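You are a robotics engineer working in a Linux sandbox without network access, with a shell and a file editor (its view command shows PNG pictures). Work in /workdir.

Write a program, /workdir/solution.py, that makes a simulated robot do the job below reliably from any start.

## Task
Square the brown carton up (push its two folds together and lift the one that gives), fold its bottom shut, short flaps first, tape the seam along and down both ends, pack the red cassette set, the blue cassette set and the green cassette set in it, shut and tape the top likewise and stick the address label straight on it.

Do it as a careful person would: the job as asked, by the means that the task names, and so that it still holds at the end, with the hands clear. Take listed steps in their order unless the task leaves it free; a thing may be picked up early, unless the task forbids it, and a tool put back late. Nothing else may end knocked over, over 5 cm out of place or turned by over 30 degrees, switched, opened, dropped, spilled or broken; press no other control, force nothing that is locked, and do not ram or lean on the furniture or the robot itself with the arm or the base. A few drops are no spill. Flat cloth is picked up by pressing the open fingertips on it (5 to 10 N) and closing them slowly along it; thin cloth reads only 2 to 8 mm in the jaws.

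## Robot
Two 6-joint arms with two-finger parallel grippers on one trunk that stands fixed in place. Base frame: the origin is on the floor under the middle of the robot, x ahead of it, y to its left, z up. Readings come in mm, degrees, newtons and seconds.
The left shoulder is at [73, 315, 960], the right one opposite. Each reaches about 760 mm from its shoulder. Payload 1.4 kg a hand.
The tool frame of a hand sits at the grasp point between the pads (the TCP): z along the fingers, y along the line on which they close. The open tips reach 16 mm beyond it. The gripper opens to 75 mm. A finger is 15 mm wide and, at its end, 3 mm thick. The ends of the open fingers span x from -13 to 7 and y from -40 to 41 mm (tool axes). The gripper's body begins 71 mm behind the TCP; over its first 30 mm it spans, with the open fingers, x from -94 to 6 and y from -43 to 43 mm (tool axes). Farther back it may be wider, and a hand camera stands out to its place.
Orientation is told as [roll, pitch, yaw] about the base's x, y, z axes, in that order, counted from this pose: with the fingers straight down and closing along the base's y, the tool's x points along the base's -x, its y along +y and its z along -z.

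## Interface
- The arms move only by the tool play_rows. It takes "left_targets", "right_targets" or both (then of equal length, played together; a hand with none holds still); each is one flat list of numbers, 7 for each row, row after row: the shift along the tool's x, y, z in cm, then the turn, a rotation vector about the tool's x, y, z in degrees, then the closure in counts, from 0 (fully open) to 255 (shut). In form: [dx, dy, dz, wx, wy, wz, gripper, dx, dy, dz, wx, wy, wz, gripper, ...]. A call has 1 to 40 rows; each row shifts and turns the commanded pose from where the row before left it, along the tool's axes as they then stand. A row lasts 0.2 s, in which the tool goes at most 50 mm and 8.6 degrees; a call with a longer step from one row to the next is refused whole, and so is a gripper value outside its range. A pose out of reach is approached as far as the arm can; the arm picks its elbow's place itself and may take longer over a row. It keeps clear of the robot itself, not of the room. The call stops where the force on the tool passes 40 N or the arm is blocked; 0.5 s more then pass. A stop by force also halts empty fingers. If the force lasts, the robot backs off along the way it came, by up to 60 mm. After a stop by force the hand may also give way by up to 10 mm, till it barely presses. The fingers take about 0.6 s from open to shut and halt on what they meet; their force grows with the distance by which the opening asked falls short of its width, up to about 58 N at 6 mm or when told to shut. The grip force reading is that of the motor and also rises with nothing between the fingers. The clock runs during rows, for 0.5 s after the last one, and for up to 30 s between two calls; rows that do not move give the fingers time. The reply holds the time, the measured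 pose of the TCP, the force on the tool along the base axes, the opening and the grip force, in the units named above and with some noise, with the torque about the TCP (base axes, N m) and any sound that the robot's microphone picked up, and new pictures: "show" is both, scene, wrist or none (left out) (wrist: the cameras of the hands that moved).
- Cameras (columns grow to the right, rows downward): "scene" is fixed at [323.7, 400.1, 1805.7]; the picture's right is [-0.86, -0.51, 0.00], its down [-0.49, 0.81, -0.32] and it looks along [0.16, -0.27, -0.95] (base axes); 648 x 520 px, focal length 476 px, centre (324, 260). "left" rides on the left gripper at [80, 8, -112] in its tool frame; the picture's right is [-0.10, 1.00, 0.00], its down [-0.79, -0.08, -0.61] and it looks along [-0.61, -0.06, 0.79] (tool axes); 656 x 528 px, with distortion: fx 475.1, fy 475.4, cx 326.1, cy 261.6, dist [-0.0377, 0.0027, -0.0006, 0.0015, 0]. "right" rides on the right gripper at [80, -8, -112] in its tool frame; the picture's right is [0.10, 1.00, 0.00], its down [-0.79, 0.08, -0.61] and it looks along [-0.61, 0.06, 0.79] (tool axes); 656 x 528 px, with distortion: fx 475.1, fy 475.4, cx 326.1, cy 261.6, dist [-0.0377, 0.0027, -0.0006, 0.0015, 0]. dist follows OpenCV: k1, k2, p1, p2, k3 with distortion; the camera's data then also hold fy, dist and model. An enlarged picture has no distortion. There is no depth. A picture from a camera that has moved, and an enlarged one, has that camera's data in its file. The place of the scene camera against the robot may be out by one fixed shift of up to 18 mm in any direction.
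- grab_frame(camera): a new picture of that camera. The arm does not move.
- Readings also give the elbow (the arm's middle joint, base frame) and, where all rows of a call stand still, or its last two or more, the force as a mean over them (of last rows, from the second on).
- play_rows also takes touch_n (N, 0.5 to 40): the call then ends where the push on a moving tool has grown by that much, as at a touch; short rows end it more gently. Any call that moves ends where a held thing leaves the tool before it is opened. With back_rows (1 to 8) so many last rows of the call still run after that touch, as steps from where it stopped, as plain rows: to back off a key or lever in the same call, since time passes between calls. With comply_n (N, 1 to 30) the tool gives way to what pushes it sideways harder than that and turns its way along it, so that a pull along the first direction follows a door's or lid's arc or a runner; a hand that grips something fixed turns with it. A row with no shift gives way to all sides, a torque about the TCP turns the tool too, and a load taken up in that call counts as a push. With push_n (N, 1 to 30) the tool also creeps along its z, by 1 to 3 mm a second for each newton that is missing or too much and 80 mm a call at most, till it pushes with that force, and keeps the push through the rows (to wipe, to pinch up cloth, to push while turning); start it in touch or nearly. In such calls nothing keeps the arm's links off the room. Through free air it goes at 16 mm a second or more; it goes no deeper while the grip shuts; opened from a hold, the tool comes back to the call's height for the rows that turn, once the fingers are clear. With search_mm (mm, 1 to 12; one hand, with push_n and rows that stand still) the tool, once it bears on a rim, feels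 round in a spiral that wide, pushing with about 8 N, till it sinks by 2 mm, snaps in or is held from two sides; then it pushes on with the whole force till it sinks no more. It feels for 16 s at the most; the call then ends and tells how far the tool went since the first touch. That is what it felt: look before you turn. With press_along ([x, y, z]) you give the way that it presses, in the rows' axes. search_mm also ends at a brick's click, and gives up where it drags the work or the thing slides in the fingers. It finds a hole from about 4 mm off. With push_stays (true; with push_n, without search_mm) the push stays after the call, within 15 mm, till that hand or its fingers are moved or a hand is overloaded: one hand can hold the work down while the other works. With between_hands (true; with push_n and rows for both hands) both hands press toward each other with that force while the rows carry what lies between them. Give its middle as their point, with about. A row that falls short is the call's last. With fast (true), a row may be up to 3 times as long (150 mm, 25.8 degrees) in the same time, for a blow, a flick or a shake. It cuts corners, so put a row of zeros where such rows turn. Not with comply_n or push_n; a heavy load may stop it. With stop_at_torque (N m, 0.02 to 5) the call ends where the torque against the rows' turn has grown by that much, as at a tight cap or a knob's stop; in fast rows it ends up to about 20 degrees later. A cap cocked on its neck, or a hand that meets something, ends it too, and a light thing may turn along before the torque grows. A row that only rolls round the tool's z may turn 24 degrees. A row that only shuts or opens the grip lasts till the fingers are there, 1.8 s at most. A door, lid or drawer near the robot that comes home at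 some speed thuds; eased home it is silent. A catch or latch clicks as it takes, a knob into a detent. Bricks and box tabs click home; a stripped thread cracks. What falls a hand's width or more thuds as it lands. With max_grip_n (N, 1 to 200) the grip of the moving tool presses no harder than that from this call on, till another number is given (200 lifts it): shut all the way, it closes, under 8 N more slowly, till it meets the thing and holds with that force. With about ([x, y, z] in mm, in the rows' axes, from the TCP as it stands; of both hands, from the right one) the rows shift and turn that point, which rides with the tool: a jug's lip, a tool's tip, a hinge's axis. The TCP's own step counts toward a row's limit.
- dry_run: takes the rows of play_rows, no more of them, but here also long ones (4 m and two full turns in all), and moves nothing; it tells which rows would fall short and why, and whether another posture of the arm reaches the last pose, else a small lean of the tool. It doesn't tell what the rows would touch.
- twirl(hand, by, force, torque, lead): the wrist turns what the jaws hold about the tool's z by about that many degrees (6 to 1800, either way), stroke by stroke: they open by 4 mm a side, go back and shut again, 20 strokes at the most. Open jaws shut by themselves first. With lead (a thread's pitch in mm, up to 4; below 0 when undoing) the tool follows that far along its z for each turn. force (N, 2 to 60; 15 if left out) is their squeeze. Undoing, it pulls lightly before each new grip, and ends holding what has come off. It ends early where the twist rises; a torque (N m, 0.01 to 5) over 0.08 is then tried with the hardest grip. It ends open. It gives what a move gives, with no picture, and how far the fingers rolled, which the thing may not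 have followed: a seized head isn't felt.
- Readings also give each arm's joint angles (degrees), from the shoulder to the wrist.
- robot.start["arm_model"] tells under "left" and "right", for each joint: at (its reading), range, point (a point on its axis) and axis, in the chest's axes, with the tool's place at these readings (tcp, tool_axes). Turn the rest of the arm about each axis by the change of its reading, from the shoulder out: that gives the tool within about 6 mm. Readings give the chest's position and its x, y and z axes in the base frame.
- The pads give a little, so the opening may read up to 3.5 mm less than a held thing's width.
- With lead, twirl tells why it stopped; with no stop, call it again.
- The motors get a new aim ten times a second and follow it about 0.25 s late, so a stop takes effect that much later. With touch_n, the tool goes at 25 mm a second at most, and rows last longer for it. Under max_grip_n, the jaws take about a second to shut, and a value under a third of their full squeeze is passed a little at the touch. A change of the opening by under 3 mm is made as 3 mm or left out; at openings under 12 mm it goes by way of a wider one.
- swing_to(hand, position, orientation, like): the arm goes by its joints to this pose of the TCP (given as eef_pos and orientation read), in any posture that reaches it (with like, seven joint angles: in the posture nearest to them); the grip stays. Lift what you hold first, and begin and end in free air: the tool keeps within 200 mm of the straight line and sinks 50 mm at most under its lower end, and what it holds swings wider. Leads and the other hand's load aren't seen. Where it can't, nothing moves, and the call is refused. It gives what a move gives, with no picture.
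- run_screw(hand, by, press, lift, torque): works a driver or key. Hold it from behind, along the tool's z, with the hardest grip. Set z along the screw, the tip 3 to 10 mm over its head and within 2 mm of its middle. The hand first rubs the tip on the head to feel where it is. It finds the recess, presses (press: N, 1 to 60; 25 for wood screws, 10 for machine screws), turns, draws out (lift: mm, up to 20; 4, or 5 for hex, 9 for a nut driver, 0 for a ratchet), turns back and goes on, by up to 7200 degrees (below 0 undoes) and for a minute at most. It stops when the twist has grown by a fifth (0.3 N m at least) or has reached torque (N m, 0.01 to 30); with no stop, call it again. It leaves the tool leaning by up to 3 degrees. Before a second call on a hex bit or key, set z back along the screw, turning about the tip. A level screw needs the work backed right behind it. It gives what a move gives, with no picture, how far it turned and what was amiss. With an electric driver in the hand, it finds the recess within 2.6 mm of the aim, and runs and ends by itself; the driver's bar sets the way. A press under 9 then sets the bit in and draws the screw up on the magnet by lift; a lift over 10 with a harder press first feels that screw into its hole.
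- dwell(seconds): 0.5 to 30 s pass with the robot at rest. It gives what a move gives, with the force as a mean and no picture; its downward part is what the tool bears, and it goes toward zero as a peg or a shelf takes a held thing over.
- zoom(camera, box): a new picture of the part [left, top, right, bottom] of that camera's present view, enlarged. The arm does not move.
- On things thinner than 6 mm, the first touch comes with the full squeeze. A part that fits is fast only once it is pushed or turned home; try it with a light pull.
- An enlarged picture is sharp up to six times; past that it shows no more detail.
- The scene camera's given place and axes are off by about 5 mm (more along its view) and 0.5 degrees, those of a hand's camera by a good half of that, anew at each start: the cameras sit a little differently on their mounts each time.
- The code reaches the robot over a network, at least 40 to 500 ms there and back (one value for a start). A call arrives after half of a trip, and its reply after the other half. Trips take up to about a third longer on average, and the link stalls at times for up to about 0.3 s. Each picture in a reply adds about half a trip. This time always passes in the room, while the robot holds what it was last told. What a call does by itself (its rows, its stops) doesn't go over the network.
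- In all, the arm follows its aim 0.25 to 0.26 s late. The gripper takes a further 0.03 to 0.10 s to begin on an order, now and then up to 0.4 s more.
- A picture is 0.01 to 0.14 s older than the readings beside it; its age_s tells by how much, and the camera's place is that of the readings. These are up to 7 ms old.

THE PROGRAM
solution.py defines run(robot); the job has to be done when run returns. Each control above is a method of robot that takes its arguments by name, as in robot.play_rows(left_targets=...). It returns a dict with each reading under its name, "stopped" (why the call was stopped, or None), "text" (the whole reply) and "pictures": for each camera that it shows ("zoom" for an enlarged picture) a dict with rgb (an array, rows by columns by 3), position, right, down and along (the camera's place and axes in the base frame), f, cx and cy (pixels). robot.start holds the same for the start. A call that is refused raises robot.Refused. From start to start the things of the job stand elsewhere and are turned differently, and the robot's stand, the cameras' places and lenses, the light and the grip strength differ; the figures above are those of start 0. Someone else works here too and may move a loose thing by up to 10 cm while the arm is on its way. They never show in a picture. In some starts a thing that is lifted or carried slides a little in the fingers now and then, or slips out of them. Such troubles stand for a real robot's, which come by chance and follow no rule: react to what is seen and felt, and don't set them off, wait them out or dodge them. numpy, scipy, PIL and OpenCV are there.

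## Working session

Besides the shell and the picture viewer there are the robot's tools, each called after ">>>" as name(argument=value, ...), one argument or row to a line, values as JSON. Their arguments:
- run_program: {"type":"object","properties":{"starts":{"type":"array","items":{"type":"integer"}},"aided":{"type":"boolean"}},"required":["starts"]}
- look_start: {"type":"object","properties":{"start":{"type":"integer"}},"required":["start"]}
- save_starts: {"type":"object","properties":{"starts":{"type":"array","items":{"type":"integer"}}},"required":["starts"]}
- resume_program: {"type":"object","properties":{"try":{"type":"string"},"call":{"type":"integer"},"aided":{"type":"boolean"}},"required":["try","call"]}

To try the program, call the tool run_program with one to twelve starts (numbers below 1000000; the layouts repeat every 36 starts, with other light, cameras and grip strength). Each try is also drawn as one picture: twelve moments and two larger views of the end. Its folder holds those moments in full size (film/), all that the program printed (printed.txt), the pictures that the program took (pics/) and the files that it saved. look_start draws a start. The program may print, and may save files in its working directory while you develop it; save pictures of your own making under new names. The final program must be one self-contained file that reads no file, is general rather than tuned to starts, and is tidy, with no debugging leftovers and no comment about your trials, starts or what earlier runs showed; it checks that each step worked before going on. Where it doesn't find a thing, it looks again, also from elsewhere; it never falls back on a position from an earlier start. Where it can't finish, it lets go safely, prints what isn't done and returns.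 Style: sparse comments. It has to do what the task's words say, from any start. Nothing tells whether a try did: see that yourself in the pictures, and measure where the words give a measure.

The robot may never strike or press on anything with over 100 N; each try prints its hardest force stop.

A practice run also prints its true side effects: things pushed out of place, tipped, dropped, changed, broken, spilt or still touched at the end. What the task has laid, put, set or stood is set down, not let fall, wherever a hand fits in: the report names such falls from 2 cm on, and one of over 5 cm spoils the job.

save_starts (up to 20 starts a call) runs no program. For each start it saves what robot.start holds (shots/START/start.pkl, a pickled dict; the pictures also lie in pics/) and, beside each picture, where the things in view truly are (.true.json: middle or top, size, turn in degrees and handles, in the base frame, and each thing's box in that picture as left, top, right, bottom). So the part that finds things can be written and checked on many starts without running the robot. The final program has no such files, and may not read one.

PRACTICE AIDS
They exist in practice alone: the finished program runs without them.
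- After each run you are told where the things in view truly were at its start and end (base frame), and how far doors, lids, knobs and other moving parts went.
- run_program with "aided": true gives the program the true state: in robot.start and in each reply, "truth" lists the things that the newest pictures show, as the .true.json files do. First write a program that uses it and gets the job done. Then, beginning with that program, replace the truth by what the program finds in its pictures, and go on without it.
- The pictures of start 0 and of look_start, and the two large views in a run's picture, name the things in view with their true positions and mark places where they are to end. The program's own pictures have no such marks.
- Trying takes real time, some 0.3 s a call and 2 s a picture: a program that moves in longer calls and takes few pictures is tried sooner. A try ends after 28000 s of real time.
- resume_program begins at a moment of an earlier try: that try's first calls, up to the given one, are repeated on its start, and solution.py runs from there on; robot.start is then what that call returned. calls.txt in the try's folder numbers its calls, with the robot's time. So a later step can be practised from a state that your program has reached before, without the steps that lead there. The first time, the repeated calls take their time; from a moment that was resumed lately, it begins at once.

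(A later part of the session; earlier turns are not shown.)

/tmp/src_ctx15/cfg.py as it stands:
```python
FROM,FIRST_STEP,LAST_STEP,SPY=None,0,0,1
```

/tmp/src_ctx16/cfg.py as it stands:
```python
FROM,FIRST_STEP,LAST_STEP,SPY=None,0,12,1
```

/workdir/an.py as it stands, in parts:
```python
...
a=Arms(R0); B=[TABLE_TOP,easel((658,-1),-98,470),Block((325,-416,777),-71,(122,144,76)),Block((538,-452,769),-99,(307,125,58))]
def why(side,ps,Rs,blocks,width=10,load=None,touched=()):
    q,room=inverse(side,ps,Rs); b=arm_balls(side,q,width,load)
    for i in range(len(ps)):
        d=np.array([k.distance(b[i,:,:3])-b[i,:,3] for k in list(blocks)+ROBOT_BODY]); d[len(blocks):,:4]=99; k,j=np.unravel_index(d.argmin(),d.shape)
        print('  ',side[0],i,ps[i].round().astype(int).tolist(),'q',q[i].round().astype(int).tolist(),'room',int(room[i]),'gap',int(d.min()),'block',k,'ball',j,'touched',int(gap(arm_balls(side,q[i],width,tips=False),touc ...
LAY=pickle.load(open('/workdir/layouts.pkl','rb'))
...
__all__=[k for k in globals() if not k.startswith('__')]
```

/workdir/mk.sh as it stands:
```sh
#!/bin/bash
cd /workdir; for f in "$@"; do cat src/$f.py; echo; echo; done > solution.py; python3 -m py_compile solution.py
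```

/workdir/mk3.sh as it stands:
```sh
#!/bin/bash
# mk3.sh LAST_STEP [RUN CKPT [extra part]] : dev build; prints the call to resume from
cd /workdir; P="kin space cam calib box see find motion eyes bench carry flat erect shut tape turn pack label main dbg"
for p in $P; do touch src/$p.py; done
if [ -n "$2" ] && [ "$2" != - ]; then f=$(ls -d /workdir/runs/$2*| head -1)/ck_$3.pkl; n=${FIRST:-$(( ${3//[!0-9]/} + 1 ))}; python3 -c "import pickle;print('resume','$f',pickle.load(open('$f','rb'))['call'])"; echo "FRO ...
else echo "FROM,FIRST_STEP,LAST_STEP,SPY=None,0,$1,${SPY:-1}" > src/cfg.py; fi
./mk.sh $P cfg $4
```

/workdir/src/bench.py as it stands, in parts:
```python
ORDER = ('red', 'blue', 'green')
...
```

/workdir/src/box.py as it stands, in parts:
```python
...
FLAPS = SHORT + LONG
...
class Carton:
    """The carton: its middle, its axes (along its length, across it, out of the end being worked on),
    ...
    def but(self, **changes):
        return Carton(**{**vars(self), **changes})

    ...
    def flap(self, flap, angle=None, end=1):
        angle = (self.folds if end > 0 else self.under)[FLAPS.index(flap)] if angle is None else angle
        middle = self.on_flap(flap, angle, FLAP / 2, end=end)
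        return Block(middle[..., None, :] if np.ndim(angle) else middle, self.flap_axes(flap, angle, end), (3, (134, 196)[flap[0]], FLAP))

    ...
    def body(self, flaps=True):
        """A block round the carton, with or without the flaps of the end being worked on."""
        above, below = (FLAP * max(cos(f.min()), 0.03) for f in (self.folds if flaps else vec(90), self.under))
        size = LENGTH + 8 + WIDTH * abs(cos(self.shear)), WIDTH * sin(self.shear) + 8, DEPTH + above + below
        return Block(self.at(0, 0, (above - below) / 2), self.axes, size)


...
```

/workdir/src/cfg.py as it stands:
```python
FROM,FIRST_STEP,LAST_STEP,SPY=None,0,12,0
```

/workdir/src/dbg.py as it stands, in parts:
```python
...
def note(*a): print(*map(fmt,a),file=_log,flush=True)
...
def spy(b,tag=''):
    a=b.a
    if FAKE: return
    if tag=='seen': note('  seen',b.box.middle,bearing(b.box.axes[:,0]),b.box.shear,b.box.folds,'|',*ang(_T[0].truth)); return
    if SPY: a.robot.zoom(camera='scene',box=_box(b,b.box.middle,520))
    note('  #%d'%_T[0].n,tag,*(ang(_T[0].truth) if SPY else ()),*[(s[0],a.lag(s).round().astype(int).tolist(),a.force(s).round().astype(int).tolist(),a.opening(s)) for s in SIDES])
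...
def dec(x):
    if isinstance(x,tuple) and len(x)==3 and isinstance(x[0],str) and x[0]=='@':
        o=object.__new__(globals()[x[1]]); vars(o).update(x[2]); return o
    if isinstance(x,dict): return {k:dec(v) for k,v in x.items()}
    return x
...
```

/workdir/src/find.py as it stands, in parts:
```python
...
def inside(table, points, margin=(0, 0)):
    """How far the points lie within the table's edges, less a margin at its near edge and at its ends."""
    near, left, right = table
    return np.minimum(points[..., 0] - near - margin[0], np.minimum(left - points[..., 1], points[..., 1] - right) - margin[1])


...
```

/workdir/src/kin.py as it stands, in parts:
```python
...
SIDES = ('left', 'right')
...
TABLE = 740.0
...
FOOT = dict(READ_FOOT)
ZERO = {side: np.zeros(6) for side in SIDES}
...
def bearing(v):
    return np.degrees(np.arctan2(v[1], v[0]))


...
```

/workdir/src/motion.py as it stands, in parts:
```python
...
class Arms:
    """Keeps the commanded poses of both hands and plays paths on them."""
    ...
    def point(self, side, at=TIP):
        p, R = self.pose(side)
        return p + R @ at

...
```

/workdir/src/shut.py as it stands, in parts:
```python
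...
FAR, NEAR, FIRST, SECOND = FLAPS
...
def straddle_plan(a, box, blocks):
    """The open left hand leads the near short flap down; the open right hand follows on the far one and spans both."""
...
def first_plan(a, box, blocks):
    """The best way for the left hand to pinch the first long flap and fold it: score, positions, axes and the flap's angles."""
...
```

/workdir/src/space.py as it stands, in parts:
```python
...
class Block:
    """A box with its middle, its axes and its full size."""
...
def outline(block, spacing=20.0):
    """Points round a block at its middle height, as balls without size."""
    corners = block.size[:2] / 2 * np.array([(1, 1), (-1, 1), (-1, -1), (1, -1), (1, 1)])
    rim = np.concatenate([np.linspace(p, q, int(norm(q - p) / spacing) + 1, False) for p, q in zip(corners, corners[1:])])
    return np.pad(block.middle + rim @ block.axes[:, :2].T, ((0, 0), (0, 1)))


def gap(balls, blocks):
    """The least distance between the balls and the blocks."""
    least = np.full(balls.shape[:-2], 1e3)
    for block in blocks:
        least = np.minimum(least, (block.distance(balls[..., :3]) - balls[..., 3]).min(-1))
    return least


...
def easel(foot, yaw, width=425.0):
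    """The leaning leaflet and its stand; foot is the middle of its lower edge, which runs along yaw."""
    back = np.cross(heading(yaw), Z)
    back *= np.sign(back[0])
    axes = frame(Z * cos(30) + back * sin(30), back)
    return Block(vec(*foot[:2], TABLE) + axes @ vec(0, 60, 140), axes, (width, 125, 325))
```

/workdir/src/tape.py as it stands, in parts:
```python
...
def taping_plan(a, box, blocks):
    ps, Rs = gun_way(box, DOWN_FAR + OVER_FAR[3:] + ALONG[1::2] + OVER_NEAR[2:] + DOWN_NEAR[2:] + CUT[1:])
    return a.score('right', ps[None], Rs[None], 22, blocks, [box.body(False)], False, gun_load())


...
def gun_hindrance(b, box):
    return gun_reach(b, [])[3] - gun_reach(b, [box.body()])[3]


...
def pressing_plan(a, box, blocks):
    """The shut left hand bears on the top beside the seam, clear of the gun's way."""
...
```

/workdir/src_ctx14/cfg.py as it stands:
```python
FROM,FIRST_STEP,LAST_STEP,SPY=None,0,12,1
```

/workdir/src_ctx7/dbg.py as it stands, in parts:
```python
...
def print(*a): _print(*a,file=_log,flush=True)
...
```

```bash
cd /workdir && cat an.py; SPY=0 ./mk3.sh 12 - && cp solution.py /tmp/full.py; cat > /tmp/t138.py <<'E'
import sys; sys.path.insert(0,'/workdir')
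from an import *
import an
E
sed -n 1,60p src/turn.py
```

```text
import pickle,numpy as np,itertools
src=open('/workdir/solution.py').read().replace("open('log.txt','w')","__import__('sys').stdout")
exec(compile(src,'/workdir/solution.py','exec'),globals())
class R0: start=pickle.load(open('/workdir/shots/13/start.pkl','rb'))
a=Arms(R0); B=[TABLE_TOP,easel((658,-1),-98,470),Block((325,-416,777),-71,(122,144,76)),Block((538,-452,769),-99,(307,125,58))]
def why(side,ps,Rs,blocks,width=10,load=None,touched=()):
    q,room=inverse(side,ps,Rs); b=arm_balls(side,q,width,load)
    for i in range(len(ps)):
        d=np.array([k.distance(b[i,:,:3])-b[i,:,3] for k in list(blocks)+ROBOT_BODY]); d[len(blocks):,:4]=99; k,j=np.unravel_index(d.argmin(),d.shape)
        print('  ',side[0],i,ps[i].round().astype(int).tolist(),'q',q[i].round().astype(int).tolist(),'room',int(room[i]),'gap',int(d.min()),'block',k,'ball',j,'touched',int(gap(arm_balls(side,q[i],width,tips=False),touched)))
LAY=pickle.load(open('/workdir/layouts.pkl','rb'))
def bench(st):
    l=LAY[st]; b=object.__new__(Bench); b.a=Arms(R0); b.things={}; b.packed=[]; b.table=l['table']; b.things['leaflet']=easel(l['leaf'][:2],l['leaf'][2],470)
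    b.set_gun(vec(*l['gun'])); b.set_box(lying(*l['flat'])); b.set_label(vec(*l['label'])); b.things.update({c:cassette(*p) for c,p in zip(ORDER,l['cas'])})
    for s in SIDES: b.a.aim[s]=forward(s,vec(-40,-5,88,75,90,0))[:2]
    b.spot=Carton((485,-50,859),-40); return b
I=lambda v:np.round(v).astype(int).tolist()
__all__=[k for k in globals() if not k.startswith('__')]
PADDLES = {'left': 48, 'right': 0}


def lowest(box):
    """How far the carton's middle lies over its lowest point."""
    body = box.body()
    return np.abs(body.axes[2]) @ body.size / 2 + (box.middle - body.middle)[2] - 1


def carrying_plan(a, box, goal, pitch, blocks, lifted=True):
    """An open and a shut hand on the long walls raise the carton's near side by pitch and set it down at goal (x, y, yaw).

    The open hand turns the carton and the shut one is its pivot. To lift it the fingers stay nearly level, or their tips would slide.
    Returns the score, each hand's path, the carton's turns along it and the carton at its end."""
    across, t = box.axes[:, 1], np.r_[0, np.linspace(0, 1, 25), 1]
    on, checked = np.clip(1.3 * t - 0.15, 0, 1), np.r_[0, 1:26:3, 26]
    yaws = rot(Z, wrap(goal[2] + 90 - bearing(across)) * on)
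    turns = yaws @ rot(across, pitch * on)
    middles = box.middle + np.outer(on, vec(*goal[:2], 0) - box.middle)
    middles[:, 2] = TABLE + vec(*(lowest(box.but(axes=R @ box.axes)) for R in turns))
    middles[:, 2] += np.minimum(16 if pitch else 8, 110 * np.minimum(t, 1 - t)) * lifted
    touched = middles + turns @ box.axes[:, 2] * (24 if middles[-1, 2] < TABLE + 70 else 8)
    rim = 2 * (box.body().middle[2] - TABLE) - lowest(box)
    slabs = Block(middles[checked, None], turns[checked] @ box.axes, (LENGTH + 8, WIDTH + 8, 250 if lifted else 2 * rim + 8))
    ahead, spans, plans = np.cross(across, Z), WIDTH / 2 + np.r_[28, np.full(25, 5), 28], {}
    for side in SIDES:
        inward, pivot = across * SIGN[side], not PADDLES[side]
        leans, rises = ((45, 55, 65, 72, 77, 84), range(-90, 271, 45 if pivot else 15)) if lifted else ((25, 35, 45, 55, 65), (0, -20, 20, -40, 40))
        lean, rise, roll = np.array(list(itertools.product(leans, rises, range(0, 360, 30 if pivot else 180))), float).T
        Rs = (yaws if pivot else turns) @ (rot(across, -rise) @ rot(ahead * SIGN[side], lean) @ frame(-Z, ahead) @ rot(Z, roll))[:, None]
        if lifted:
            Rs = Rs[(Rs[..., 2, 2].min(1) > -0.23) & (Rs[:, -1, 2, 2] < 0.05)]
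        ps = touched - turns @ inward * spans[:, None] - Rs @ TIP
        plans[side] = a.score(side, ps[:, checked], Rs[:, checked], PADDLES[side], blocks, [slabs], other=False), ps, Rs
    return *a.pair(plans, PADDLES.values(), 15), turns, box.but(middle=middles[-1], axes=turns[-1] @ box.axes)


def carry_box(b, plan, squeeze=8):
    """Carries the carton between both hands as planned and finds it again."""
    a, (score, plans, turns, end), start = b.a, plan, b.box
    if score < -1:
        raise Trouble('the carton cannot be reached from both sides')
    note('carry', score, start.middle, end.middle, [Rs[0][:, 2] for _, Rs in plans.values()])
    inward = {s: turns @ start.axes[:, 1] * SIGN[s] for s in SIDES}
    a.travel_both({s: (ps[0], Rs[0]) for s, (ps, Rs) in plans.items()}, PADDLES.values(), parts(b))
    if b.box_moved():
        b.see_box((12, 6, 0.5, 2))
        return
    free = {s: list(zip(*plan)) for s, plan in plans.items()}
    held = {s: [braced(s, *pose, n * squeeze) for pose, n in zip(free[s], inward[s])] for s in SIDES}
    span = lambda: norm(a.point('left') - a.point('right'))
    a.play({s: glide(*free[s][:2], steps=3) + glide(free[s][1], held[s][1], steps=5) for s in SIDES})
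    note('span', (a.point('left') - start.middle) @ start.axes, (a.point('right') - start.middle) @ start.axes)
    spy(b, 'squeezed')
    width, now = span(), 15
    if not a.play({s: path[2:16] for s, path in held.items()}) and span() > width - 5:
        note('span', width, span()); spy(b, 'half')
        a.play({s: path[16:-1] + [(path[-1][0] - Z * 3, path[-1][1]) for path in [path[:-1]] * 2] for s, path in held.items()})
        now = -2
    note('span', width, span()); spy(b, 'carried')
```

```bash
cd /workdir && ls runs/085_start138 runs/085_start138/film | head -50; grep -n 'tries\|moment\|summary' runs/085_start138/*.txt | head -3; sed -n 60,150p src/turn.py
```

```text
runs/085_start138:
calls.txt
ck_0.pkl
ck_1.pkl
ck_2.pkl
ck_3.pkl
ck_4.pkl
ck_5.pkl
ck_6.pkl
ck_7.pkl
ck_8.pkl
ck_9.pkl
film
film.png
log.txt
pics
printed.txt
solution.py
views.pkl

runs/085_start138/film:
00_0s.png
01_31s.png
02_71s.png
03_126s.png
04_216s.png
05_302s.png
06_420s.png
07_585s.png
08_771s.png
09_952s.png
10_1123s.png
11_1272s.png
    note('span', width, span()); spy(b, 'carried')
    a.play({s: glide(a.aim[s], free[s][now], steps=4) + glide(free[s][now], (free[s][now][0] - inward[s][now] * 23, free[s][now][1]), steps=3)
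            for s in SIDES})
    b.set_box(end)
    b.see_box((10, 5, 0.5, 3), [start.but(middle=vec(*end.middle[:2], start.middle[2]))])


def place_of(box):
    return vec(*box.middle[:2], bearing(box.axes[:, 1]) - 90)


def hop(b, place):
    """Carries the standing carton to the place, or as far toward it as the hands manage in one go."""
    carry_box(b, best_carry(b, np.linspace(place, place_of(b.box), 6)[:5], 0))


def bring_box(b, spot, enough=lambda box: False):
    """Moves the standing carton to the spot, or only till it stands well enough."""
    for _ in range(5):
        if at_spot(b.box, spot) or enough(b.box):
            return
        hop(b, place_of(spot))


def best_carry(b, goals, pitch, suits=lambda box: 9):
    """The plan to the first of the goals that the arms manage well and that suits what follows, else the best."""
    blocks = b.blocks('carton')

    def room(plan):
        yaw = place_of(plan[3])[2]
        rim = outline(Block((*plan[3].middle[:2], TABLE + 30), yaw, np.abs(rot(Z, -yaw) @ plan[3].axes) @ (LENGTH, WIDTH, DEPTH)))
        return min(plan[0], inside(b.table, rim).min() + 35, gap(rim, blocks[1:]) - 30)

    plans = (carrying_plan(b.a, b.box, goal, pitch, blocks, lifted) for lifted in (True, False)[:1 if pitch else 2] for goal in goals)
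    plan, score = first_good(plans, (room, lambda plan: suits(plan[3])), 3)
    note('best', score)
    return plan


def near(place):
    return np.add(place, sorted(itertools.product((0, -15, 15, 30), (0, -25, 25), (0, -7, 7)), key=lambda d: norm(d * vec(1, 0.7, 3))))


def upside_down(x, y, yaw):
    """The carton on its open top flaps, with the top as the end being worked on."""
    return Carton((x, y, TABLE + 119), rot(Z, yaw) * (-1, 1, -1), under=[90] * 4)


def quarter_turns(b, start, place):
    blocks = b.blocks('carton', *ORDER)
    first = carrying_plan(b.a, start, place, 90, blocks)
    return first, carrying_plan(b.a, first[3], place, 90, blocks)


def turning_place(b):
    """Where the carton is best turned over and packed."""
    places = sorted(((x, y, round(y / 9) + turn) for x in (435, 415, 455, 475) for y in range(-20, 221, 30) for turn in (3, -4, 10)),
                    key=lambda p: norm(vec(p[0] - 440, (p[1] - 30) / 2, (p[2] - p[1] / 9 - 3) * 3)))
    packable = lambda p: packing_score(b.a, Carton((*p[:2], TABLE + 50), p[2], under=[90] * 4), b.blocks('carton', *ORDER)) + 2
    on_table = lambda p: inside(b.table, outline(Block((*p[:2], TABLE), p[2], (LENGTH, WIDTH, 0)))).min() / 2 + 5
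    place, score = first_good(places, (on_table, packable, lambda p: min(plan[0] for plan in quarter_turns(b, upside_down(*p), p))), 5)
    note('turning', place, score)
    return vec(*place)


def turning_floor(b, start):
    """The cells of the table that turning the carton over takes."""
    ways = quarter_turns(b, upside_down(*place_of(start)), b.turning)
    return floor_taken([Block((*p[:2], TABLE), p[2], (270, 190, 9)) for p in np.linspace(place_of(start), b.turning, 4)], [plan[1] for plan in ways])


def turn_over(b):
    """Turns the carton onto its taped bottom in two quarter turns."""
    a, blocks = b.a, b.blocks('carton', *ORDER)
    if b.box.under.min() < 90:
        glance(b)
        clear_away(b, turning_floor(b, b.box))
        b.set_box(Carton(b.box.middle, b.box.axes * (-1, 1, -1), 180 - b.box.shear, under=[90] * 4))
    turnable = lambda box: carrying_plan(a, box, place_of(box), 90, blocks)[0]
    for _ in range(8):
        up = b.box.axes[2, 2]
        if up > 0.5:
            return
        places = near(b.turning)[:12 if place_of(b.box)[2] > b.turning[2] - 25 else 1]
        plan = best_carry(b, places, 90, turnable if up < -0.5 else lambda end: packing_score(a, end, blocks) + 2)
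        if plan[0] > 1 or norm(place_of(b.box) - b.turning) < 12:
            carry_box(b, plan)
        else:
            hop(b, b.turning)
    raise Trouble('the carton does not get turned over')
```

```bash
cd /workdir && cat > /tmp/t138.py <<'E'
import sys; sys.path.insert(0,'/workdir')
from an import *
import an
def load(run,ck):
    st=dec(pickle.load(open(f'/workdir/runs/{run}/ck_{ck}.pkl','rb'))); FOOT.update(st['FOOT']); ZERO.update(st['ZERO'])
    b=object.__new__(Bench); b.a=object.__new__(Arms); vars(b).update(st['b']); vars(b.a).update(st['a']); b.a.reply=st['reply']; return b
b=load('085_start138',9); a=b.a
for k,v in b.things.items(): print(k,v.middle.round(),round(bearing(v.axes[:,0])),v.size)
print(b.table)
blocks=b.blocks('carton',*ORDER)
def room(box):
    rim = outline(Block((*box.middle[:2], TABLE + 30), box.axes, box.body().size))
    return min(inside(b.table, rim).min() - 10, gap(rim, blocks[1:]) - 25)
for x,y,yaw in [(455,-30,-40),(485,-50,-40),(485,30,-20),(470,30,-25),(500,50,-25),(455,10,-30),(455,70,-20),(470,100,-15),(485,100,-20),(485,-110,-45)]:
    box=Carton((x,y,TABLE+50),yaw,under=[90]*4)
    print((x,y,yaw),np.round([room(box),9-gun_hindrance(b,box),taping_plan(a,box,b.blocks('carton','gun',*ORDER))[0],first_plan(a,box,blocks)[0]+4,straddle_plan(a,box,blocks)[0]+1,pressing_plan(a,box,blocks)[0]+1],1))
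box=Carton((455,-30,TABLE+50),-40,under=[90]*4)
s,ps,Rs,ang_=first_plan(a,box,blocks)
bx=box.but(folds=(95,95,0,0)); near=[bx.body(False)]+[bx.flap(f) for f in FLAPS if f!=FIRST]
why('left',ps[::3],Rs[::3],blocks,6,touched=near)
E
python3 /tmp/t138.py
```

```text
Traceback (most recent call last):
  File "/tmp/t138.py", line 2, in <module>
    from an import *
  File "/workdir/an.py", line 3, in <module>
    exec(compile(src,'/workdir/solution.py','exec'),globals())
    ~~~~^^^^^^^^^^^^^^^^^^^^^^^^^^^^^^^^^^^^^^^^^^^^^^^^^^^^^^
  File "/workdir/solution.py", line 4, in <module>
    import cv2
  File "/tmp/copy.py", line 6, in <module>
    from scipy import linalg, ndimage, sparse
  File "scipy/linalg/_cythonized_array_utils.pyx", line 11, in init scipy.linalg._cythonized_array_utils
AttributeError: module 'copy' has no attribute 'deepcopy' (consider renaming '/tmp/copy.py' since it has the same name as the standard library module named 'copy' and prevents importing that standard library module)
```

View /workdir/runs/085_start138/film/10_1123s.png

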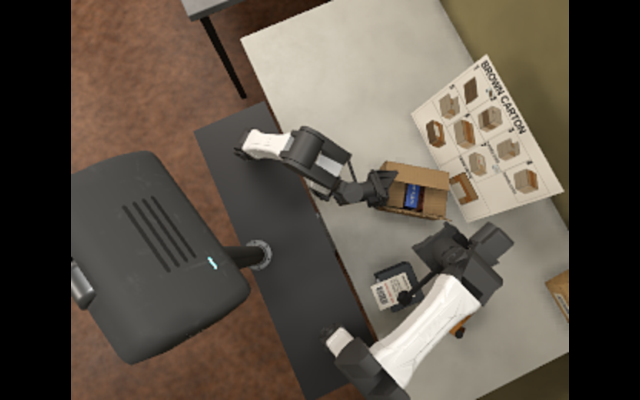

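```bash
cd /workdir && rm /tmp/copy.py; mv /tmp/t138.py t138.py; cat >> an.py <<'E'
def load(run,ck):
    st=dec(pickle.load(open(f'/workdir/runs/{run}/ck_{ck}.pkl','rb'))); FOOT.update(st['FOOT']); ZERO.update(st['ZERO'])
    b=object.__new__(Bench); b.a=object.__new__(Arms); vars(b).update(st['b']); vars(b.a).update(st['a']); b.a.reply=st['reply']; return b
__all__.append('load')
E
python3 t138.py
```

```text
leaflet [723.   9. 831.] -90 [470. 125. 325.]
carton [433.  39. 824.] 3 [214.4 147.9 170.1]
feeder [ 280. -272.  778.] -93 [122. 144.  76.]
gun [ 458. -417.  769.] -100 [178. 128.  58.]
gun handle [ 465. -262.  765.] -100 [136.  34.  50.]
(np.float64(167.5), np.float64(720.0), np.float64(-675.0))
(455, -30, -40) [ 3.8  9.   6.   1.1  9.7 10.5]
(485, -50, -40) [-22.3   5.7   8.7   6.4   9.7  10.5]
(485, 30, -20) [-17.8   9.  -11.6   6.2   9.7  10.8]
(470, 30, -25) [-7.1  9.  -0.4  1.1  9.7 10.8]
(500, 50, -25) [-32.9   9.  -17.1   4.8   4.   10.5]
(455, 10, -30) [ 4.4  9.  -4.  -1.4  9.7 10.8]
(455, 70, -20) [ 8.4  9.  -4.1 -1.5  4.3 10.8]
(470, 100, -15) [-1.3  9.  -4.7  1.  -3.2 10.8]
(485, 100, -20) [-17.4   9.  -11.2   0.4  -6.3  10.5]
(485, -110, -45) [-36.6 -10.   14.    9.    9.7  10.1]
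   l 0 [444, 73, 880] q [27, 15, 140, -39, 78, -5] room 35 gap 91 block 0 ball 32 touched 44
   l 1 [436, 64, 878] q [35, 15, 143, -43, 93, -18] room 32 gap 90 block 0 ball 32 touched 39
   l 2 [428, 55, 872] q [43, 20, 144, -53, 107, -31] room 31 gap 74 block 5 ball 8 touched 30
   l 3 [422, 48, 864] q [49, 30, 144, -66, 119, -46] room 17 gap 34 block 5 ball 8 touched 0
   l 4 [418, 43, 852] q [54, 43, 142, -84, 127, -65] room 0 gap 0 block 5 ball 8 touched -7
```

```bash
cd /workdir && cat > t138.py <<'E'
from an import *
b=load('085_start138',9); a=b.a
blocks=b.blocks('carton',*ORDER)
def room(box):
    rim = outline(Block((*box.middle[:2], TABLE + 30), box.axes, box.body().size))
    return min(inside(b.table, rim).min() - 10, gap(rim, blocks[1:]) - 25)
for x,y,yaw in itertools.product((440,455,470),(-110,-70,-30,10),(-45,-55,-65)):
    box=Carton((x,y,TABLE+50),yaw,under=[90]*4)
    if room(box)<-10: continue
    print((x,y,yaw),np.round([room(box),9-gun_hindrance(b,box),taping_plan(a,box,b.blocks('carton','gun',*ORDER))[0],first_plan(a,box,blocks)[0]+4,straddle_plan(a,box,blocks)[0]+1,pressing_plan(a,box,blocks)[0]+1],1))
E
python3 t138.py; for s in 120 121 122 123 124 125 126 127 128 129 130 131; do grep -h '^spot' runs/084_start$s/log.txt | tr '\n' ' '; echo; done;  for s in $(seq 132 143); do grep -h '^spot' runs/085_start$s/log.txt | tr '\n' ' '; echo; done; ls /tmp/fk/*.txt | wc -l; for s in $(seq 0 35); do echo -n "$s: "; grep -h '^spot' /tmp/fk/$s.txt | tr '\n' ' '; echo; done
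```

```text
(440, -70, -65) [ -9.9   5.3  15.   -1.8   9.7 -12.1]
(440, -30, -45) [11.   9.   1.9 -3.3  9.7  8.5]
(440, -30, -55) [15.   9.  10.9 -6.   9.7 -3.8]
(440, -30, -65) [ 26.2   9.   15.   -7.4   9.7 -23.6]
(440, 10, -45) [18.2  9.   1.9 -8.3  9.7  1.8]
(440, 10, -55) [ 22.9   9.   10.9 -12.8   9.7 -11.3]
(440, 10, -65) [ 30.7   9.   12.5 -12.5   9.7 -28.6]
(455, -30, -45) [ 4.9  9.  13.1 -0.1  9.7  8.2]
(455, -30, -55) [ 9.6  9.  15.  -4.   9.7 -4.3]
(455, -30, -65) [ 17.5   9.   15.   -4.8   9.7 -25.1]
(455, 10, -45) [ 5.2  9.   8.8 -6.4  9.7  3.6]
(455, 10, -55) [  9.9   9.   15.  -10.2   9.7  -9.8]
(455, 10, -65) [ 17.7   9.   11.3  -9.3   9.7 -30.7]
(470, -30, -45) [-8.1  9.  15.   0.8  9.7  8.9]
(470, -30, -55) [-3.4  9.  15.  -2.1  9.7 -5.1]
(470, -30, -65) [  4.5   9.   15.   -2.3   9.7 -25.3]
(470, 10, -45) [-7.8  9.  15.  -4.5  9.7  1.9]
(470, 10, -55) [ -3.1   9.   15.   -7.7   9.7 -11.2]
(470, 10, -65) [  4.8   9.    9.8  -6.3   9.7 -30.4]
spot 8 [485. -50. -40.] spot 8 [485. -70. -40.] 
spot 8 [485. -50. -40.] spot 8 [485. -50. -35.] 
spot 8 [485. -50. -40.] 
spot 5.2 [470.  50. -30.] spot 5.3 [485.  30. -20.] 
spot 8 [485. -50. -40.] spot 8 [485. -70. -40.] 
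spot 7.6 [470.  30. -25.] spot 6.1 [485.  30. -20.] 
spot 8 [485. -50. -40.] spot 8 [485. -50. -40.] 
spot 8 [485. -30. -40.] spot 8 [485. -50. -30.] 
spot 8 [485. -10. -35.] spot 8 [500. -10. -25.] 
spot 8 [485. -50. -40.] spot 8 [485. -50. -35.] 
spot 8 [485. -30. -40.] spot 8 [500. -30. -35.] 
spot 8 [470. -50. -40.] spot 8 [515. -30. -35.] 
spot 7.6 [455.  30. -15.] spot 6.5 [500.  50. -25.] 
spot 8 [485. -50. -40.] spot 8 [485. -50. -35.] 
spot 8 [470.  30. -25.] spot 8 [500.  30. -25.] 
spot 8 [515. -30. -35.] spot 8 [515. -30. -35.] 
spot 8 [440. -30. -15.] 
spot 8 [440. -70. -50.] spot 6.2 [ 440. -110.  -55.] 
spot 8 [455. -50. -15.] spot 1.1 [455. -30. -40.] spot 1.1 [455. -30. -40.] spot 1.1 [455. -30. -40.] 
spot 8 [470. -50. -40.] spot 7.3 [485. -90. -25.] 
spot 8 [485. -10. -30.] spot 6.8 [485. -30. -25.] 
spot 8 [500. -30. -35.] spot 8 [500. -30. -35.] 
spot 8 [470.  30. -25.] spot 6.6 [500.  30. -25.] spot 6.6 [500.  30. -25.] 
spot 8 [470. -50. -40.] spot 8 [485. -50. -35.] 
37
0: spot 8 [485. -30. -40.] spot 8 [500. -30. -25.] 
1: spot 8 [485. -50. -40.] spot 8 [485. -70. -35.] 
2: spot 8 [485.  10. -30.] spot 6.7 [485. -10. -25.] 
3: spot 8 [485. -50. -40.] spot 8 [485. -70. -35.] 
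4: spot 8 [485. -50. -40.] spot 8 [485. -70. -35.] 
5: spot 8 [485. -30. -40.] spot 8 [515. -50. -35.] 
6: spot 8 [470.  30. -25.] 
7: spot 8 [485. -50. -40.] spot 8 [485. -70. -35.] 
8: spot 8 [470.  30. -25.] spot 5.4 [485.  30. -15.] 
9: spot 8 [485.  10. -30.] spot 8 [515. -10. -25.] 
10: spot 8 [485. -30. -40.] spot 8 [500. -30. -25.] 
11: spot 8 [485. -50. -40.] spot 8 [500. -50. -40.] 
12: spot 8 [485. -50. -40.] spot 8 [485. -70. -35.] 
13: spot 8 [485. -50. -40.] spot 8 [485. -50. -35.] 
14: spot 8 [485. -50. -40.] spot 8 [500. -50. -40.] 
15: spot 6.5 [470.  50. -30.] spot 5.4 [485.  30. -15.] 
16: spot 8 [485. -50. -40.] spot 8 [485. -70. -35.] 
17: spot 8 [470.  30. -25.] spot 5.8 [485.  10. -15.] 
18: spot 8 [485. -50. -40.] spot 8 [485. -70. -35.] 
19: spot 8 [485. -30. -40.] spot 8 [500. -50. -30.] 
20: spot 8 [485. -10. -35.] spot 8 [500. -10. -25.] 
21: spot 8 [485. -50. -40.] spot 8 [500. -50. -25.] 
22: spot 8 [485. -30. -40.] spot 8 [515. -50. -35.] 
23: spot 8 [470. -50. -40.] spot 8 [515. -30. -30.] 
24: spot 8 [485.  10. -30.] spot 8 [515. -10. -25.] 
25: spot 8 [485. -50. -40.] spot 8 [485. -70. -35.] 
26: spot 8 [470.  30. -25.] spot 5.8 [485.  10. -15.] 
27: spot 8 [470.  30. -25.] spot 5.9 [500.  10. -20.] 
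28: spot 8 [485. -30. -40.] spot 8 [500. -50. -30.] 
29: spot 8 [485. -50. -40.] spot 8 [500. -50. -40.] 
30: spot 8 [485. -30. -40.] spot 8 [485. -30. -30.] 
31: spot 8 [485. -30. -40.] spot 8 [500. -50. -30.] 
32: spot 8 [500. -10. -30.] spot 8 [500. -10. -25.] 
33: spot 8 [485. -10. -35.] spot 8 [500. -30. -20.] 
34: spot 8 [470.  30. -25.] spot 8 [500.  10. -20.] 
35: spot 8 [485. -30. -35.] spot 8 [515. -30. -30.] 
```

```bash
cd /workdir && python3 -c "
from an import *
print(LAY[30]); print(easel(LAY[30]['leaf'][:2],LAY[30]['leaf'][2],470).middle)
"; head -12 runs/085_start138/log.txt | cut -c1-220; cat src/find.py | sed -n 1,95p; grep -n -i 'leaf\|easel\|stand' runs/085_start138/printed.txt | head; ls shots | head -50 | tr '\n' ' '
```

```text
{'real': False, 'table': (np.float64(180.0), 721.0, -720), 'leaf': (np.float64(640.0), -5.0, -85), 'gun': (484.0, -347.0, -100.0), 'label': (278.0, -269.0, -93.0), 'flat': (391.0, 55.0, -97.0), 'cas': [(516.0, 342.0, -129.0), (327.0, 272.0, -54.0), (277.0, 486.0, -122.0)]}
[761.5   5.6 831.2]
>> 0 survey the table
== checkpoint 0 call 96 t 143.6 cpu 19.0
>> 1 find the things
spot 8 [455. -50. -15.]
turning (435 40 7) 5
standing 7 [410. -40. -20.]
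opening [460. 135. -90.] 7
== checkpoint 1 call 96 t 143.6 cpu 56.5
>> 2 make room
  seen [370.5 -16.6 746.1] -96.9 2 [0. 0. 0. 0.] | W 2.0  ([383.  -14.5 746. ]) ((-97.0 0))
bring [378.9  52.8 -96.9] [460. 135. -90.] False 11
clear red (red blue) 847 471 471
LABEL = vec(76, 114)


def gun_parts(x, y, yaw):
    """The handle and the roll of the gun as it lies on its side."""
    at = lambda *local: vec(x, y, TABLE) + rot(Z, yaw) @ vec(*local)
    return [Block(at(-89.5, -20, 29), yaw, (130, 24, 32)), Block(at(35, 8, 29), yaw, (80, 80, 50))]


def label_sheet(x, y, yaw, height=75.0):
    return Block((x, y, TABLE + height), rot(Z, yaw) @ np.column_stack([Z, X, Y]), (0.2, *LABEL))


def find_table(views):
    """The table's near edge and its left and right ends."""
    grey = np.nan_to_num(plan_of(views, 'paper', 0)) > 0.5
    xs, ys = GROUND[:, 0, 0], GROUND[0, :, 1]
    near = np.argmax(grey[:, np.abs(ys) < 450].mean(1) > 0.25)
    ends = ys[ndimage.binary_opening(grey[near + 10:near + 70].mean(0) > 0.5, np.ones(15))]
    return xs[near] - CELL / 2, ends.max(), ends.min()


def inside(table, points, margin=(0, 0)):
    """How far the points lie within the table's edges, less a margin at its near edge and at its ends."""
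    near, left, right = table
    return np.minimum(points[..., 0] - near - margin[0], np.minimum(left - points[..., 1], points[..., 1] - right) - margin[1])


def find_leaflet(marks):
    marks = marks[(marks[:, 2] > TABLE + 85) & (marks[:, 0] > 540) & (np.abs(marks[:, 1]) < 600)]
    if len(marks) < 30:
        raise Trouble('the leaflet is not to be seen')
    feet = marks[:, :2] - np.outer(marks[:, 2] - TABLE, (0.577, 0))
    line = least_squares(lambda k: k[0] + k[1] * feet[:, 1] - feet[:, 0], (np.median(feet[:, 0]), 0), loss='cauchy', f_scale=4).x
    y = np.percentile(marks[np.abs(line[0] + line[1] * feet[:, 1] - feet[:, 0]) < 8, 1], (1, 99)).mean() - 18
    return easel((line[0] + line[1] * y, y), bearing((line[1], 1)), 470)


def find_flat(views, others=()):
    """The flat carton's (x, y, yaw) and how far it seems to lie over the table."""
    shape = lambda k: lying(*k[:3], lift=k[3]).plates()
    guesses = [(*(p[:2] - 70 * heading(p[2])[:2]), p[2], 0) for p in locate([(plan_of(views, 'card', 10, others), (340, 240))], count=2)]
    values = best_fit(shape, guesses, (7, 7, 2, 6), views, 'card', others, 12)
    if values is None:
        return None
    middle = vec(*values[:2], TABLE + values[3] + 11) + 70 * heading(values[2])

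    def slots(yaw):
        lines = middle + np.array(list(itertools.product((-105, -85, -65, 65, 85, 105), range(-40, -19), (0,))))[:, (1, 0, 2)] @ rot(Z, yaw).T
        tones, free = (np.concatenate([v.sample(image(v), lines.reshape(6, -1, 3)) for v in views])
                       for image in (lambda v: v.tones()[..., 1], lambda v: v.free))
        return np.mean((np.median(tones, 1) - tones.min(1))[free.min(1) > 0.9].tolist() or 0.2)

    yaw = wrap(max((values[2], values[2] + 180), key=slots))
    return best_fit(shape, [(*(middle - 70 * heading(yaw))[:2], yaw, values[3])], (2, 2, 1, 3), views, 'card', others, 12)


def elsewhere(views, box, others):
    """Where on the table an opened carton in that state may be."""
    body = box.body()
    level, top = np.flatnonzero(np.abs(body.axes[2]) < 0.5), 2 * (body.middle[2] - TABLE)
    for place in locate([(plan_of(views, 'card', share * top, others), body.size[level]) for share in (0.1, 0.4, 0.7)], count=2):
        R = rot(Z, wrap(place[2] - bearing(body.axes[:, level[0]]), 180))
        yield box.but(middle=vec(*place[:2], body.middle[2]) + R @ (box.middle - body.middle), axes=R @ box.axes)


def find_gun(views, others=()):
    guesses = locate([(plan_of(views, 'red', 57, others), (62, 62), (35, 8)), (plan_of(views, 'red', 42, others), (130, 24), (-90, -20)),
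                      (plan_of(views, 'tape', 53, others), (100, 100), (35, 8))], 360, 1, 0.3)
    return best_fit(lambda k: gun_parts(*k)[:1], guesses, (4, 4, 3), views, 'red', [*others, *(gun_parts(*g)[1] for g in guesses)], 4, least=0.4)


def find_label(views, table, others=()):
    """The label as it lies on its feeder."""
    dark = plan_of(views, 'dark', 72, others) * (inside(table, GROUND, (10, 70)) > 0)
    light = ndimage.grey_closing(np.nan_to_num(plan_of(views, 'paper', 75, others)), 3)
    layers = [(light, LABEL), (light, LABEL), (dark, (120, 28), (0, 71)), (dark, (22, 118), (49, 26)), (dark, (22, 118), (-49, 26))]
    guesses = [g for g in locate(layers, 360, 8) if abs(wrap(g[2] + 90)) < 75]
    return best_fit(lambda k: [label_sheet(*k)], guesses, (6, 6, 4), views, 'paper', others, 4)


def cassette_guesses(views, colour, form, others, masked):
    """Where a set may stand or lie; a lying one shows a picture in other colours."""
    clear = np.all([b.distance(GROUND + Z * 30) > 0 for b in [TABLE_TOP, *masked]], 0)
    if form is cassette:
        return locate([(plan_of(views, colour, height, others) * clear, CASSETTE[:2]) for height in (70, 45)])
    own = np.nan_to_num(plan_of(views, colour, 30, others)) * clear
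    covered = (1 - plan_of(views, 'paper', 30, others)) * ndimage.maximum_filter(ndimage.uniform_filter(own, 3), 19)
    return locate([(own, CASSETTE[::2]), *[(covered * clear, CASSETTE[::2])] * 3])


def find_cassette(views, colour, others=(), masked=()):
    """A cassette set that stands on its long edge."""
    guesses = [(*g, 0) for g in cassette_guesses(views, colour, cassette, others, masked)]
    return best_fit(lambda k: [cassette(*k)], guesses, (8, 8, 5, 3), views, colour, others, 6)
0 1 10 11 12 13 14 15 16 17 18 19 2 20 21 22 23 24 25 26 27 28 29 3 30 31 32 33 34 35 4 5 6 7 8 9 
```

```bash
cd /workdir && for d in runs/08[3-5]_start*; do echo -n "$(basename $d) "; awk '/^>> 6/{f=1} /^>> 7/{f=0} f' $d/log.txt | grep -E 'seen.*Fb|second \(|STOP' | sed -E 's/.*second \(l.*\(r \([-0-9 ]*\) (\([-0-9 ]*\)).*/F\1/; s/.*seen \[[^]]*\] [-0-9.]+ ([0-9.]+) .*\| W ([0-9.]+) .*/s\1 W\2/; s/STOP.*at ([0-9]+) N.*/STOP\1/' | tr '\n' ' '; echo -n ' || '; awk '/^>> 10/{f=1} /^>> 11/{f=0} f' $d/log.txt | grep -E 'seen.*Lt:8|second \(|STOP.*limit' | sed -E 's/.*second \(l.*\(r \([-0-9 ]*\) (\([-0-9 ]*\)).*/F\1/; s/.*seen \[[^]]*\] [-0-9.]+ ([0-9.]+) .*\| W ([0-9.]+) .*/s\1 W\2/; s/STOP.*at ([0-9]+) N.*/STOP\1/' | tr '\n' ' ' | cut -c1-150; echo; done | grep -v '^$'
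```

```text
083_start108 F(0 -1 5) s88.5 W89.1  || F(1 0 6) s90.7 W89.5 
083_start109 F(1 0 6) s88.0 W88.8  || F(-3 -3 9) s91.1 W89.3 
083_start110 STOP 536.9 out of reach F(0 -1 5) s90.2 W89.7  || F(-3 -12 25) s90.8 W89.6 
083_start111 F(0 -1 5) s89.3 W89.7  || F(0 -1 6) s89.9 W89.7 
083_start112 F(0 0 5) s87.5 W87.5  || 
083_start113 F(-1 -1 5) s88.7 W88.5  || F(0 0 5) s91.4 W88.8 
083_start114 F(1 0 6) s88.6 W87.7  || F(1 1 5) s92.8 W87.8 
083_start115 F(0 -1 6) s89.2 W89.6  || F(1 0 6) s91.3 W89.7 
083_start116 F(0 0 5) s87.3 W87.6  || F(1 -2 7) s92.1 W87.7 
083_start117 F(1 0 6) s89.1 W89.5  || F(-4 -11 24) s90.0 W89.6 
083_start118 F(1 -1 5) s89.8 W89.6  || F(-4 -6 14) s90.3 W89.8 
083_start119 F(0 0 5) s90.3 W89.9  || F(-4 -8 19) s90.6 W89.8 
084_start120 F(1 -1 6) s89.2 W89.9  || F(0 0 5) s90.4 W89.7 
084_start121 F(0 -1 5) s89.9 W89.9  || F(1 0 5) s90.0 W89.8 
084_start122 F(0 -2 5) s88.4 W89.5  || 
084_start123 STOP 571.9 out of reach F(1 0 5) s88.5 W87.6  || F(-2 -15 29) s91.7 W87.6 
084_start124 F(1 -1 5) s89.8 W89.7  || F(0 -1 5) s90.5 W89.7 
084_start125 F(0 -2 9) s89.8 W89.7  || F(-5 -18 32) s90.2 W89.7 
084_start126 F(1 -1 5) s89.1 W89.9  || F(-7 -11 23) s90.2 W89.8 
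084_start127 F(1 0 5) s88.8 W89.5  || F(0 -1 7) s90.6 W89.5 
084_start128 F(0 -1 5) s89.1 W88.7  || F(-6 -18 32) s90.4 W88.8 F(-2 -9 22) s91.1 W88.8 
084_start129 F(0 -1 5)  || F(0 -1 5) s90.1 W89.8 
084_start130 F(1 -2 5) s90.1 W89.6  || F(-8 -17 33) s90.7 W89.6 
084_start131 F(-1 -2 5) s89.3 W89.9  || F(-8 -17 32) s90.0 W89.8 
085_start132 STOP46 F(-2 -2 15) s90.8 W90.5  || F(-1 -1 5) s89.3 W90.4 
085_start133 F(1 -1 6) s89.3 W89.6  || F(-7 -17 32) s90.3 W89.7 
085_start134 F(0 -1 5) s86.7 W87.6  || F(1 0 5) s91.9 W87.6 
085_start135 F(1 -1 6) s90.0 W89.7  || F(-7 -15 28) s90.6 W89.7 
085_start136  || 
085_start137 F(0 0 6) s89.5 W88.9  || F(0 0 6) s91.0 W89.2 
085_start138 F(0 0 6) s87.9 W87.8  || STOP48 s91.5 W87.8 s91.7 W87.8 F(-8 -16 19) s91.5 W87.8 F(-7 -16 20) s91.4 W87.9 s92.1 W87.9 STOP46 s91.6 W87.9 
085_start139 F(0 0 6) s88.0 W88.2  || F(0 -1 6) s91.6 W88.4 
085_start140 F(0 0 5) s87.4 W87.7  || F(-1 -6 15) s92.3 W87.8 
085_start141 F(1 -1 5) s90.2 W89.9  || F(-8 -18 31) s90.4 W89.7 
085_start142 F(-1 -2 5) s89.2 W89.3  || STOP45 s89.5 W89.6 F(-3 -16 30) s90.2 W89.2 F(1 -3 14) s90.5 W89.2 F(-3 -17 29) s90.1 W89.3 F(0 -8 20) s90.5 W89.1 F(2 -1 10) s90.8 W89.1 
085_start143 F(0 -1 5) s87.9 W87.7  || F(0 -1 5) s92.2 W87.7 
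```

```bash
cd /workdir && for d in runs/08[45]_start*; do echo -n "$(basename $d | cut -c10-) "; awk '/^>> 10/{f=1} /^>> 11/{f=0} f' $d/log.txt | grep -E '^first|first \(|^second|second \(' | head -4 | sed -E 's/^first ([-0-9.]+) (\[[^]]*\]) \[(\[[^]]*\]).*/\1 \2 \3/; s/.*first (\(l .*) \(r.*/\1/; s/^second ([-0-9.]+) \[\[[^]]*\] \[[^]]*\] (\[[^]]*\]).*/\1 \2/; s/.*second //' | tr '\n' ' ' | tr -s ' '; echo; done
```

```text
120 4.9 [-88.3 71.9 104. ] [-0.42 0. -0.91] (l (-1 1 -4) (0 -2 0) 2.8) 15.0 [-0. 0.5 -0.87] (l (-4 0 -5) (1 1 0) 2.8) (r (-13 -7 -9) (0 0 5) 0.0) 
121 4.7 [-89. 70.4 90. ] [-0.42 0.04 -0.91] (l (3 -2 -4) (2 0 0) 3.0) 15.0 [ 0. 0.5 -0.87] (l (2 -1 -5) (1 0 0) 2.7) (r (-11 -8 -8) (1 0 5) 0.0) 
122 
123 2.2 [-85.2 71. 104. ] [-0.42 0.02 -0.91] (l (0 1 -3) (-1 1 3) 2.7) 15.0 [-0. 0.5 -0.87] (l (0 -6 -1) (5 5 0) 3.1) (r (-3 -9 -26) (-2 -15 29) 0.0) 
124 4.6 [-88.7 71.6 104. ] [-0.42 0.01 -0.91] (l (-2 -2 -5) (2 -2 0) 2.9) 15.0 [ 0. 0.5 -0.87] (l (-4 -2 -5) (1 0 1) 2.9) (r (-11 -5 -6) (0 -1 5) 0.0) 
125 1.6 [-88. 72.3 104. ] [-0.42 -0.01 -0.91] (l (-1 0 -4) (-1 0 4) 2.8) 15.0 [-0. 0.5 -0.87] (l (-1 -6 -2) (7 5 0) 3.0) (r (0 -5 -23) (-5 -18 32) 0.0) 
126 3.8 [-87.4 71.5 104. ] [-0.42 0.01 -0.91] (l (-2 -1 -6) (-2 -2 0) 2.9) 15.0 [ 0. 0.5 -0.87] (l (-4 -3 -5) (4 0 0) 2.9) (r (-7 -7 -14) (-7 -11 23) 0.0) 
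127 4.9 [-88.5 71.3 98. ] [-0.42 0.01 -0.91] (l (1 4 -6) (1 0 1) 3.0) 15.0 [ 0. 0.5 -0.87] (l (-1 3 -8) (1 0 1) 2.8) (r (-9 -6 -6) (0 -1 7) 0.0) 
128 5.2 [-88.4 70. 104. ] [-0.42 0.03 -0.91] (l (-1 3 -5) (3 -2 2) 2.8) 15.0 [-0. 0.5 -0.87] (l (-4 -12 -3) (7 6 0) 3.0) (r (-3 -10 -22) (-6 -18 32) 0.0) 
129 5.0 [-88.7 70.6 98. ] [-0.42 0.02 -0.91] (l (0 0 -5) (-1 0 0) 3.0) 15.0 [-0. 0.5 -0.87] (l (-1 0 -6) (3 -2 1) 3.0) (r (-11 -6 -6) (0 -1 5) 0.0) 
130 3.1 [-86.9 71.1 104. ] [-0.42 0.02 -0.91] (l (-4 5 -5) (4 -3 0) 3.0) 15.0 [ 0. 0.5 -0.87] (l (-8 -10 -2) (6 7 0) 3.0) (r (-4 -11 -23) (-8 -17 33) 0.0) 
131 3.2 [-87.1 71.7 104. ] [-0.42 0.01 -0.91] (l (1 5 -8) (2 -2 1) 2.9) 15.0 [-0. 0.5 -0.87] (l (-4 -10 -5) (8 5 0) 3.1) (r (-1 -8 -22) (-8 -17 32) 0.0) 
132 2.6 [-86.7 72.1 90. ] [-0.42 -0. -0.91] (l (0 1 -4) (-2 1 4) 2.7) 15.0 [ 0. 0.5 -0.87] (l (-1 -2 -3) (-2 2 1) 2.7) (r (-8 -8 -10) (-1 -1 5) 0.0) 
133 3.7 [-87.3 72.2 104. ] [-0.42 -0. -0.91] (l (-2 4 -6) (2 -3 1) 3.0) 15.0 [ 0. 0.5 -0.87] (l (-5 -11 -3) (6 6 0) 3.0) (r (-2 -11 -21) (-7 -17 32) 0.0) 
134 5.0 [-90.9 70.1 90. ] [-0.42 0.04 -0.91] (l (3 -2 -4) (0 1 3) 3.0) 15.0 [ 0. 0.5 -0.87] (l (2 -2 -3) (1 0 2) 2.7) (r (-8 -7 -6) (1 0 5) 0.0) 
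135 5.0 [-88.5 71.1 104. ] [-0.42 0.01 -0.91] (l (-3 -1 -6) (2 0 1) 2.9) 15.0 [ 0. 0.5 -0.87] (l (-5 -10 -3) (6 4 0) 2.9) (r (-1 -10 -22) (-7 -15 28) 0.0) 
136 
137 1.4 [-88.5 72. 90. ] [-0.42 -0. -0.91] (l (-2 -2 -6) (-1 0 4) 2.9) 15.0 [-0. 0.5 -0.87] (l (-4 -2 -6) (2 -3 1) 2.9) (r (-5 -4 -6) (0 0 6) 0.0) 
138 -4.0 [-77.7 71.8 90. ] [-0.42 0. -0.91] (l (0 2 -7) (-3 5 9) 3.5) 15.0 [ 0. 0.5 -0.87] -5.3 [-77. 47.6 82.2] [-0.42 0.53 -0.74] 
139 6.8 [-90.3 70.9 104. ] [-0.42 0.02 -0.91] (l (2 1 -4) (1 -1 0) 2.7) 15.0 [-0. 0.5 -0.87] (l (0 1 -4) (1 -1 2) 2.7) (r (-5 -5 -5) (0 -1 6) 0.0) 
140 3.6 [-84.7 71.1 98. ] [-0.42 0.01 -0.91] (l (-1 -1 -2) (0 -2 0) 3.0) 15.0 [ 0. 0.5 -0.87] (l (-1 -1 -2) (3 -1 0) 3.0) (r (-9 -8 -10) (-1 -6 15) 0.0) 
141 2.6 [-86.6 71.5 104. ] [-0.42 0.01 -0.91] (l (0 0 -4) (-2 2 1) 2.8) 15.0 [-0. 0.5 -0.87] (l (-4 -10 -2) (8 6 0) 3.0) (r (0 -11 -24) (-8 -18 31) 0.0) 
142 2.2 [-87.5 72. 90. ] [-0.42 -0. -0.91] (l (-2 6 -12) (-4 2 8) 3.5) 15.0 [ 0. 0.5 -0.87] 3.6 [-87.4 36. 90.9] [-0.42 0.58 -0.69] 
143 5.0 [-90.1 70.4 90. ] [-0.42 0.03 -0.91] (l (0 1 -6) (-1 0 2) 2.8) 15.0 [-0. 0.5 -0.87] (l (-2 2 -7) (-2 2 2) 2.8) (r (-12 -7 -5) (0 -1 5) 0.0) 
```

```bash
cd /workdir && cat > src/xspy.py <<'E'
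_work=Arms.work
def _w(self,paths,**o):
    n=max(len(p) for p in paths.values()); paths={s:list(p)+[p[-1]]*(n-len(p)) for s,p in paths.items()}
    cuts=[i for i in range(0,18,2) if i<n]+[n]
    for i,j in zip(cuts,cuts[1:]):
        _work(self,{s:p[i:j] for s,p in paths.items()},**o); b=_B[0]; spy(b,'row%d'%j); note('     tips',*[(self.point(s)-b.box.middle)@b.box.axes for s in SIDES])
Arms.work=_w
E
./mk3.sh 10 085_start133 9 xspy; python3 -c "import pickle;print(pickle.load(open('runs/085_start138/ck_9.pkl','rb'))['call'])"
```

```text
resume /workdir/runs/085_start133/ck_9.pkl 572
510
```

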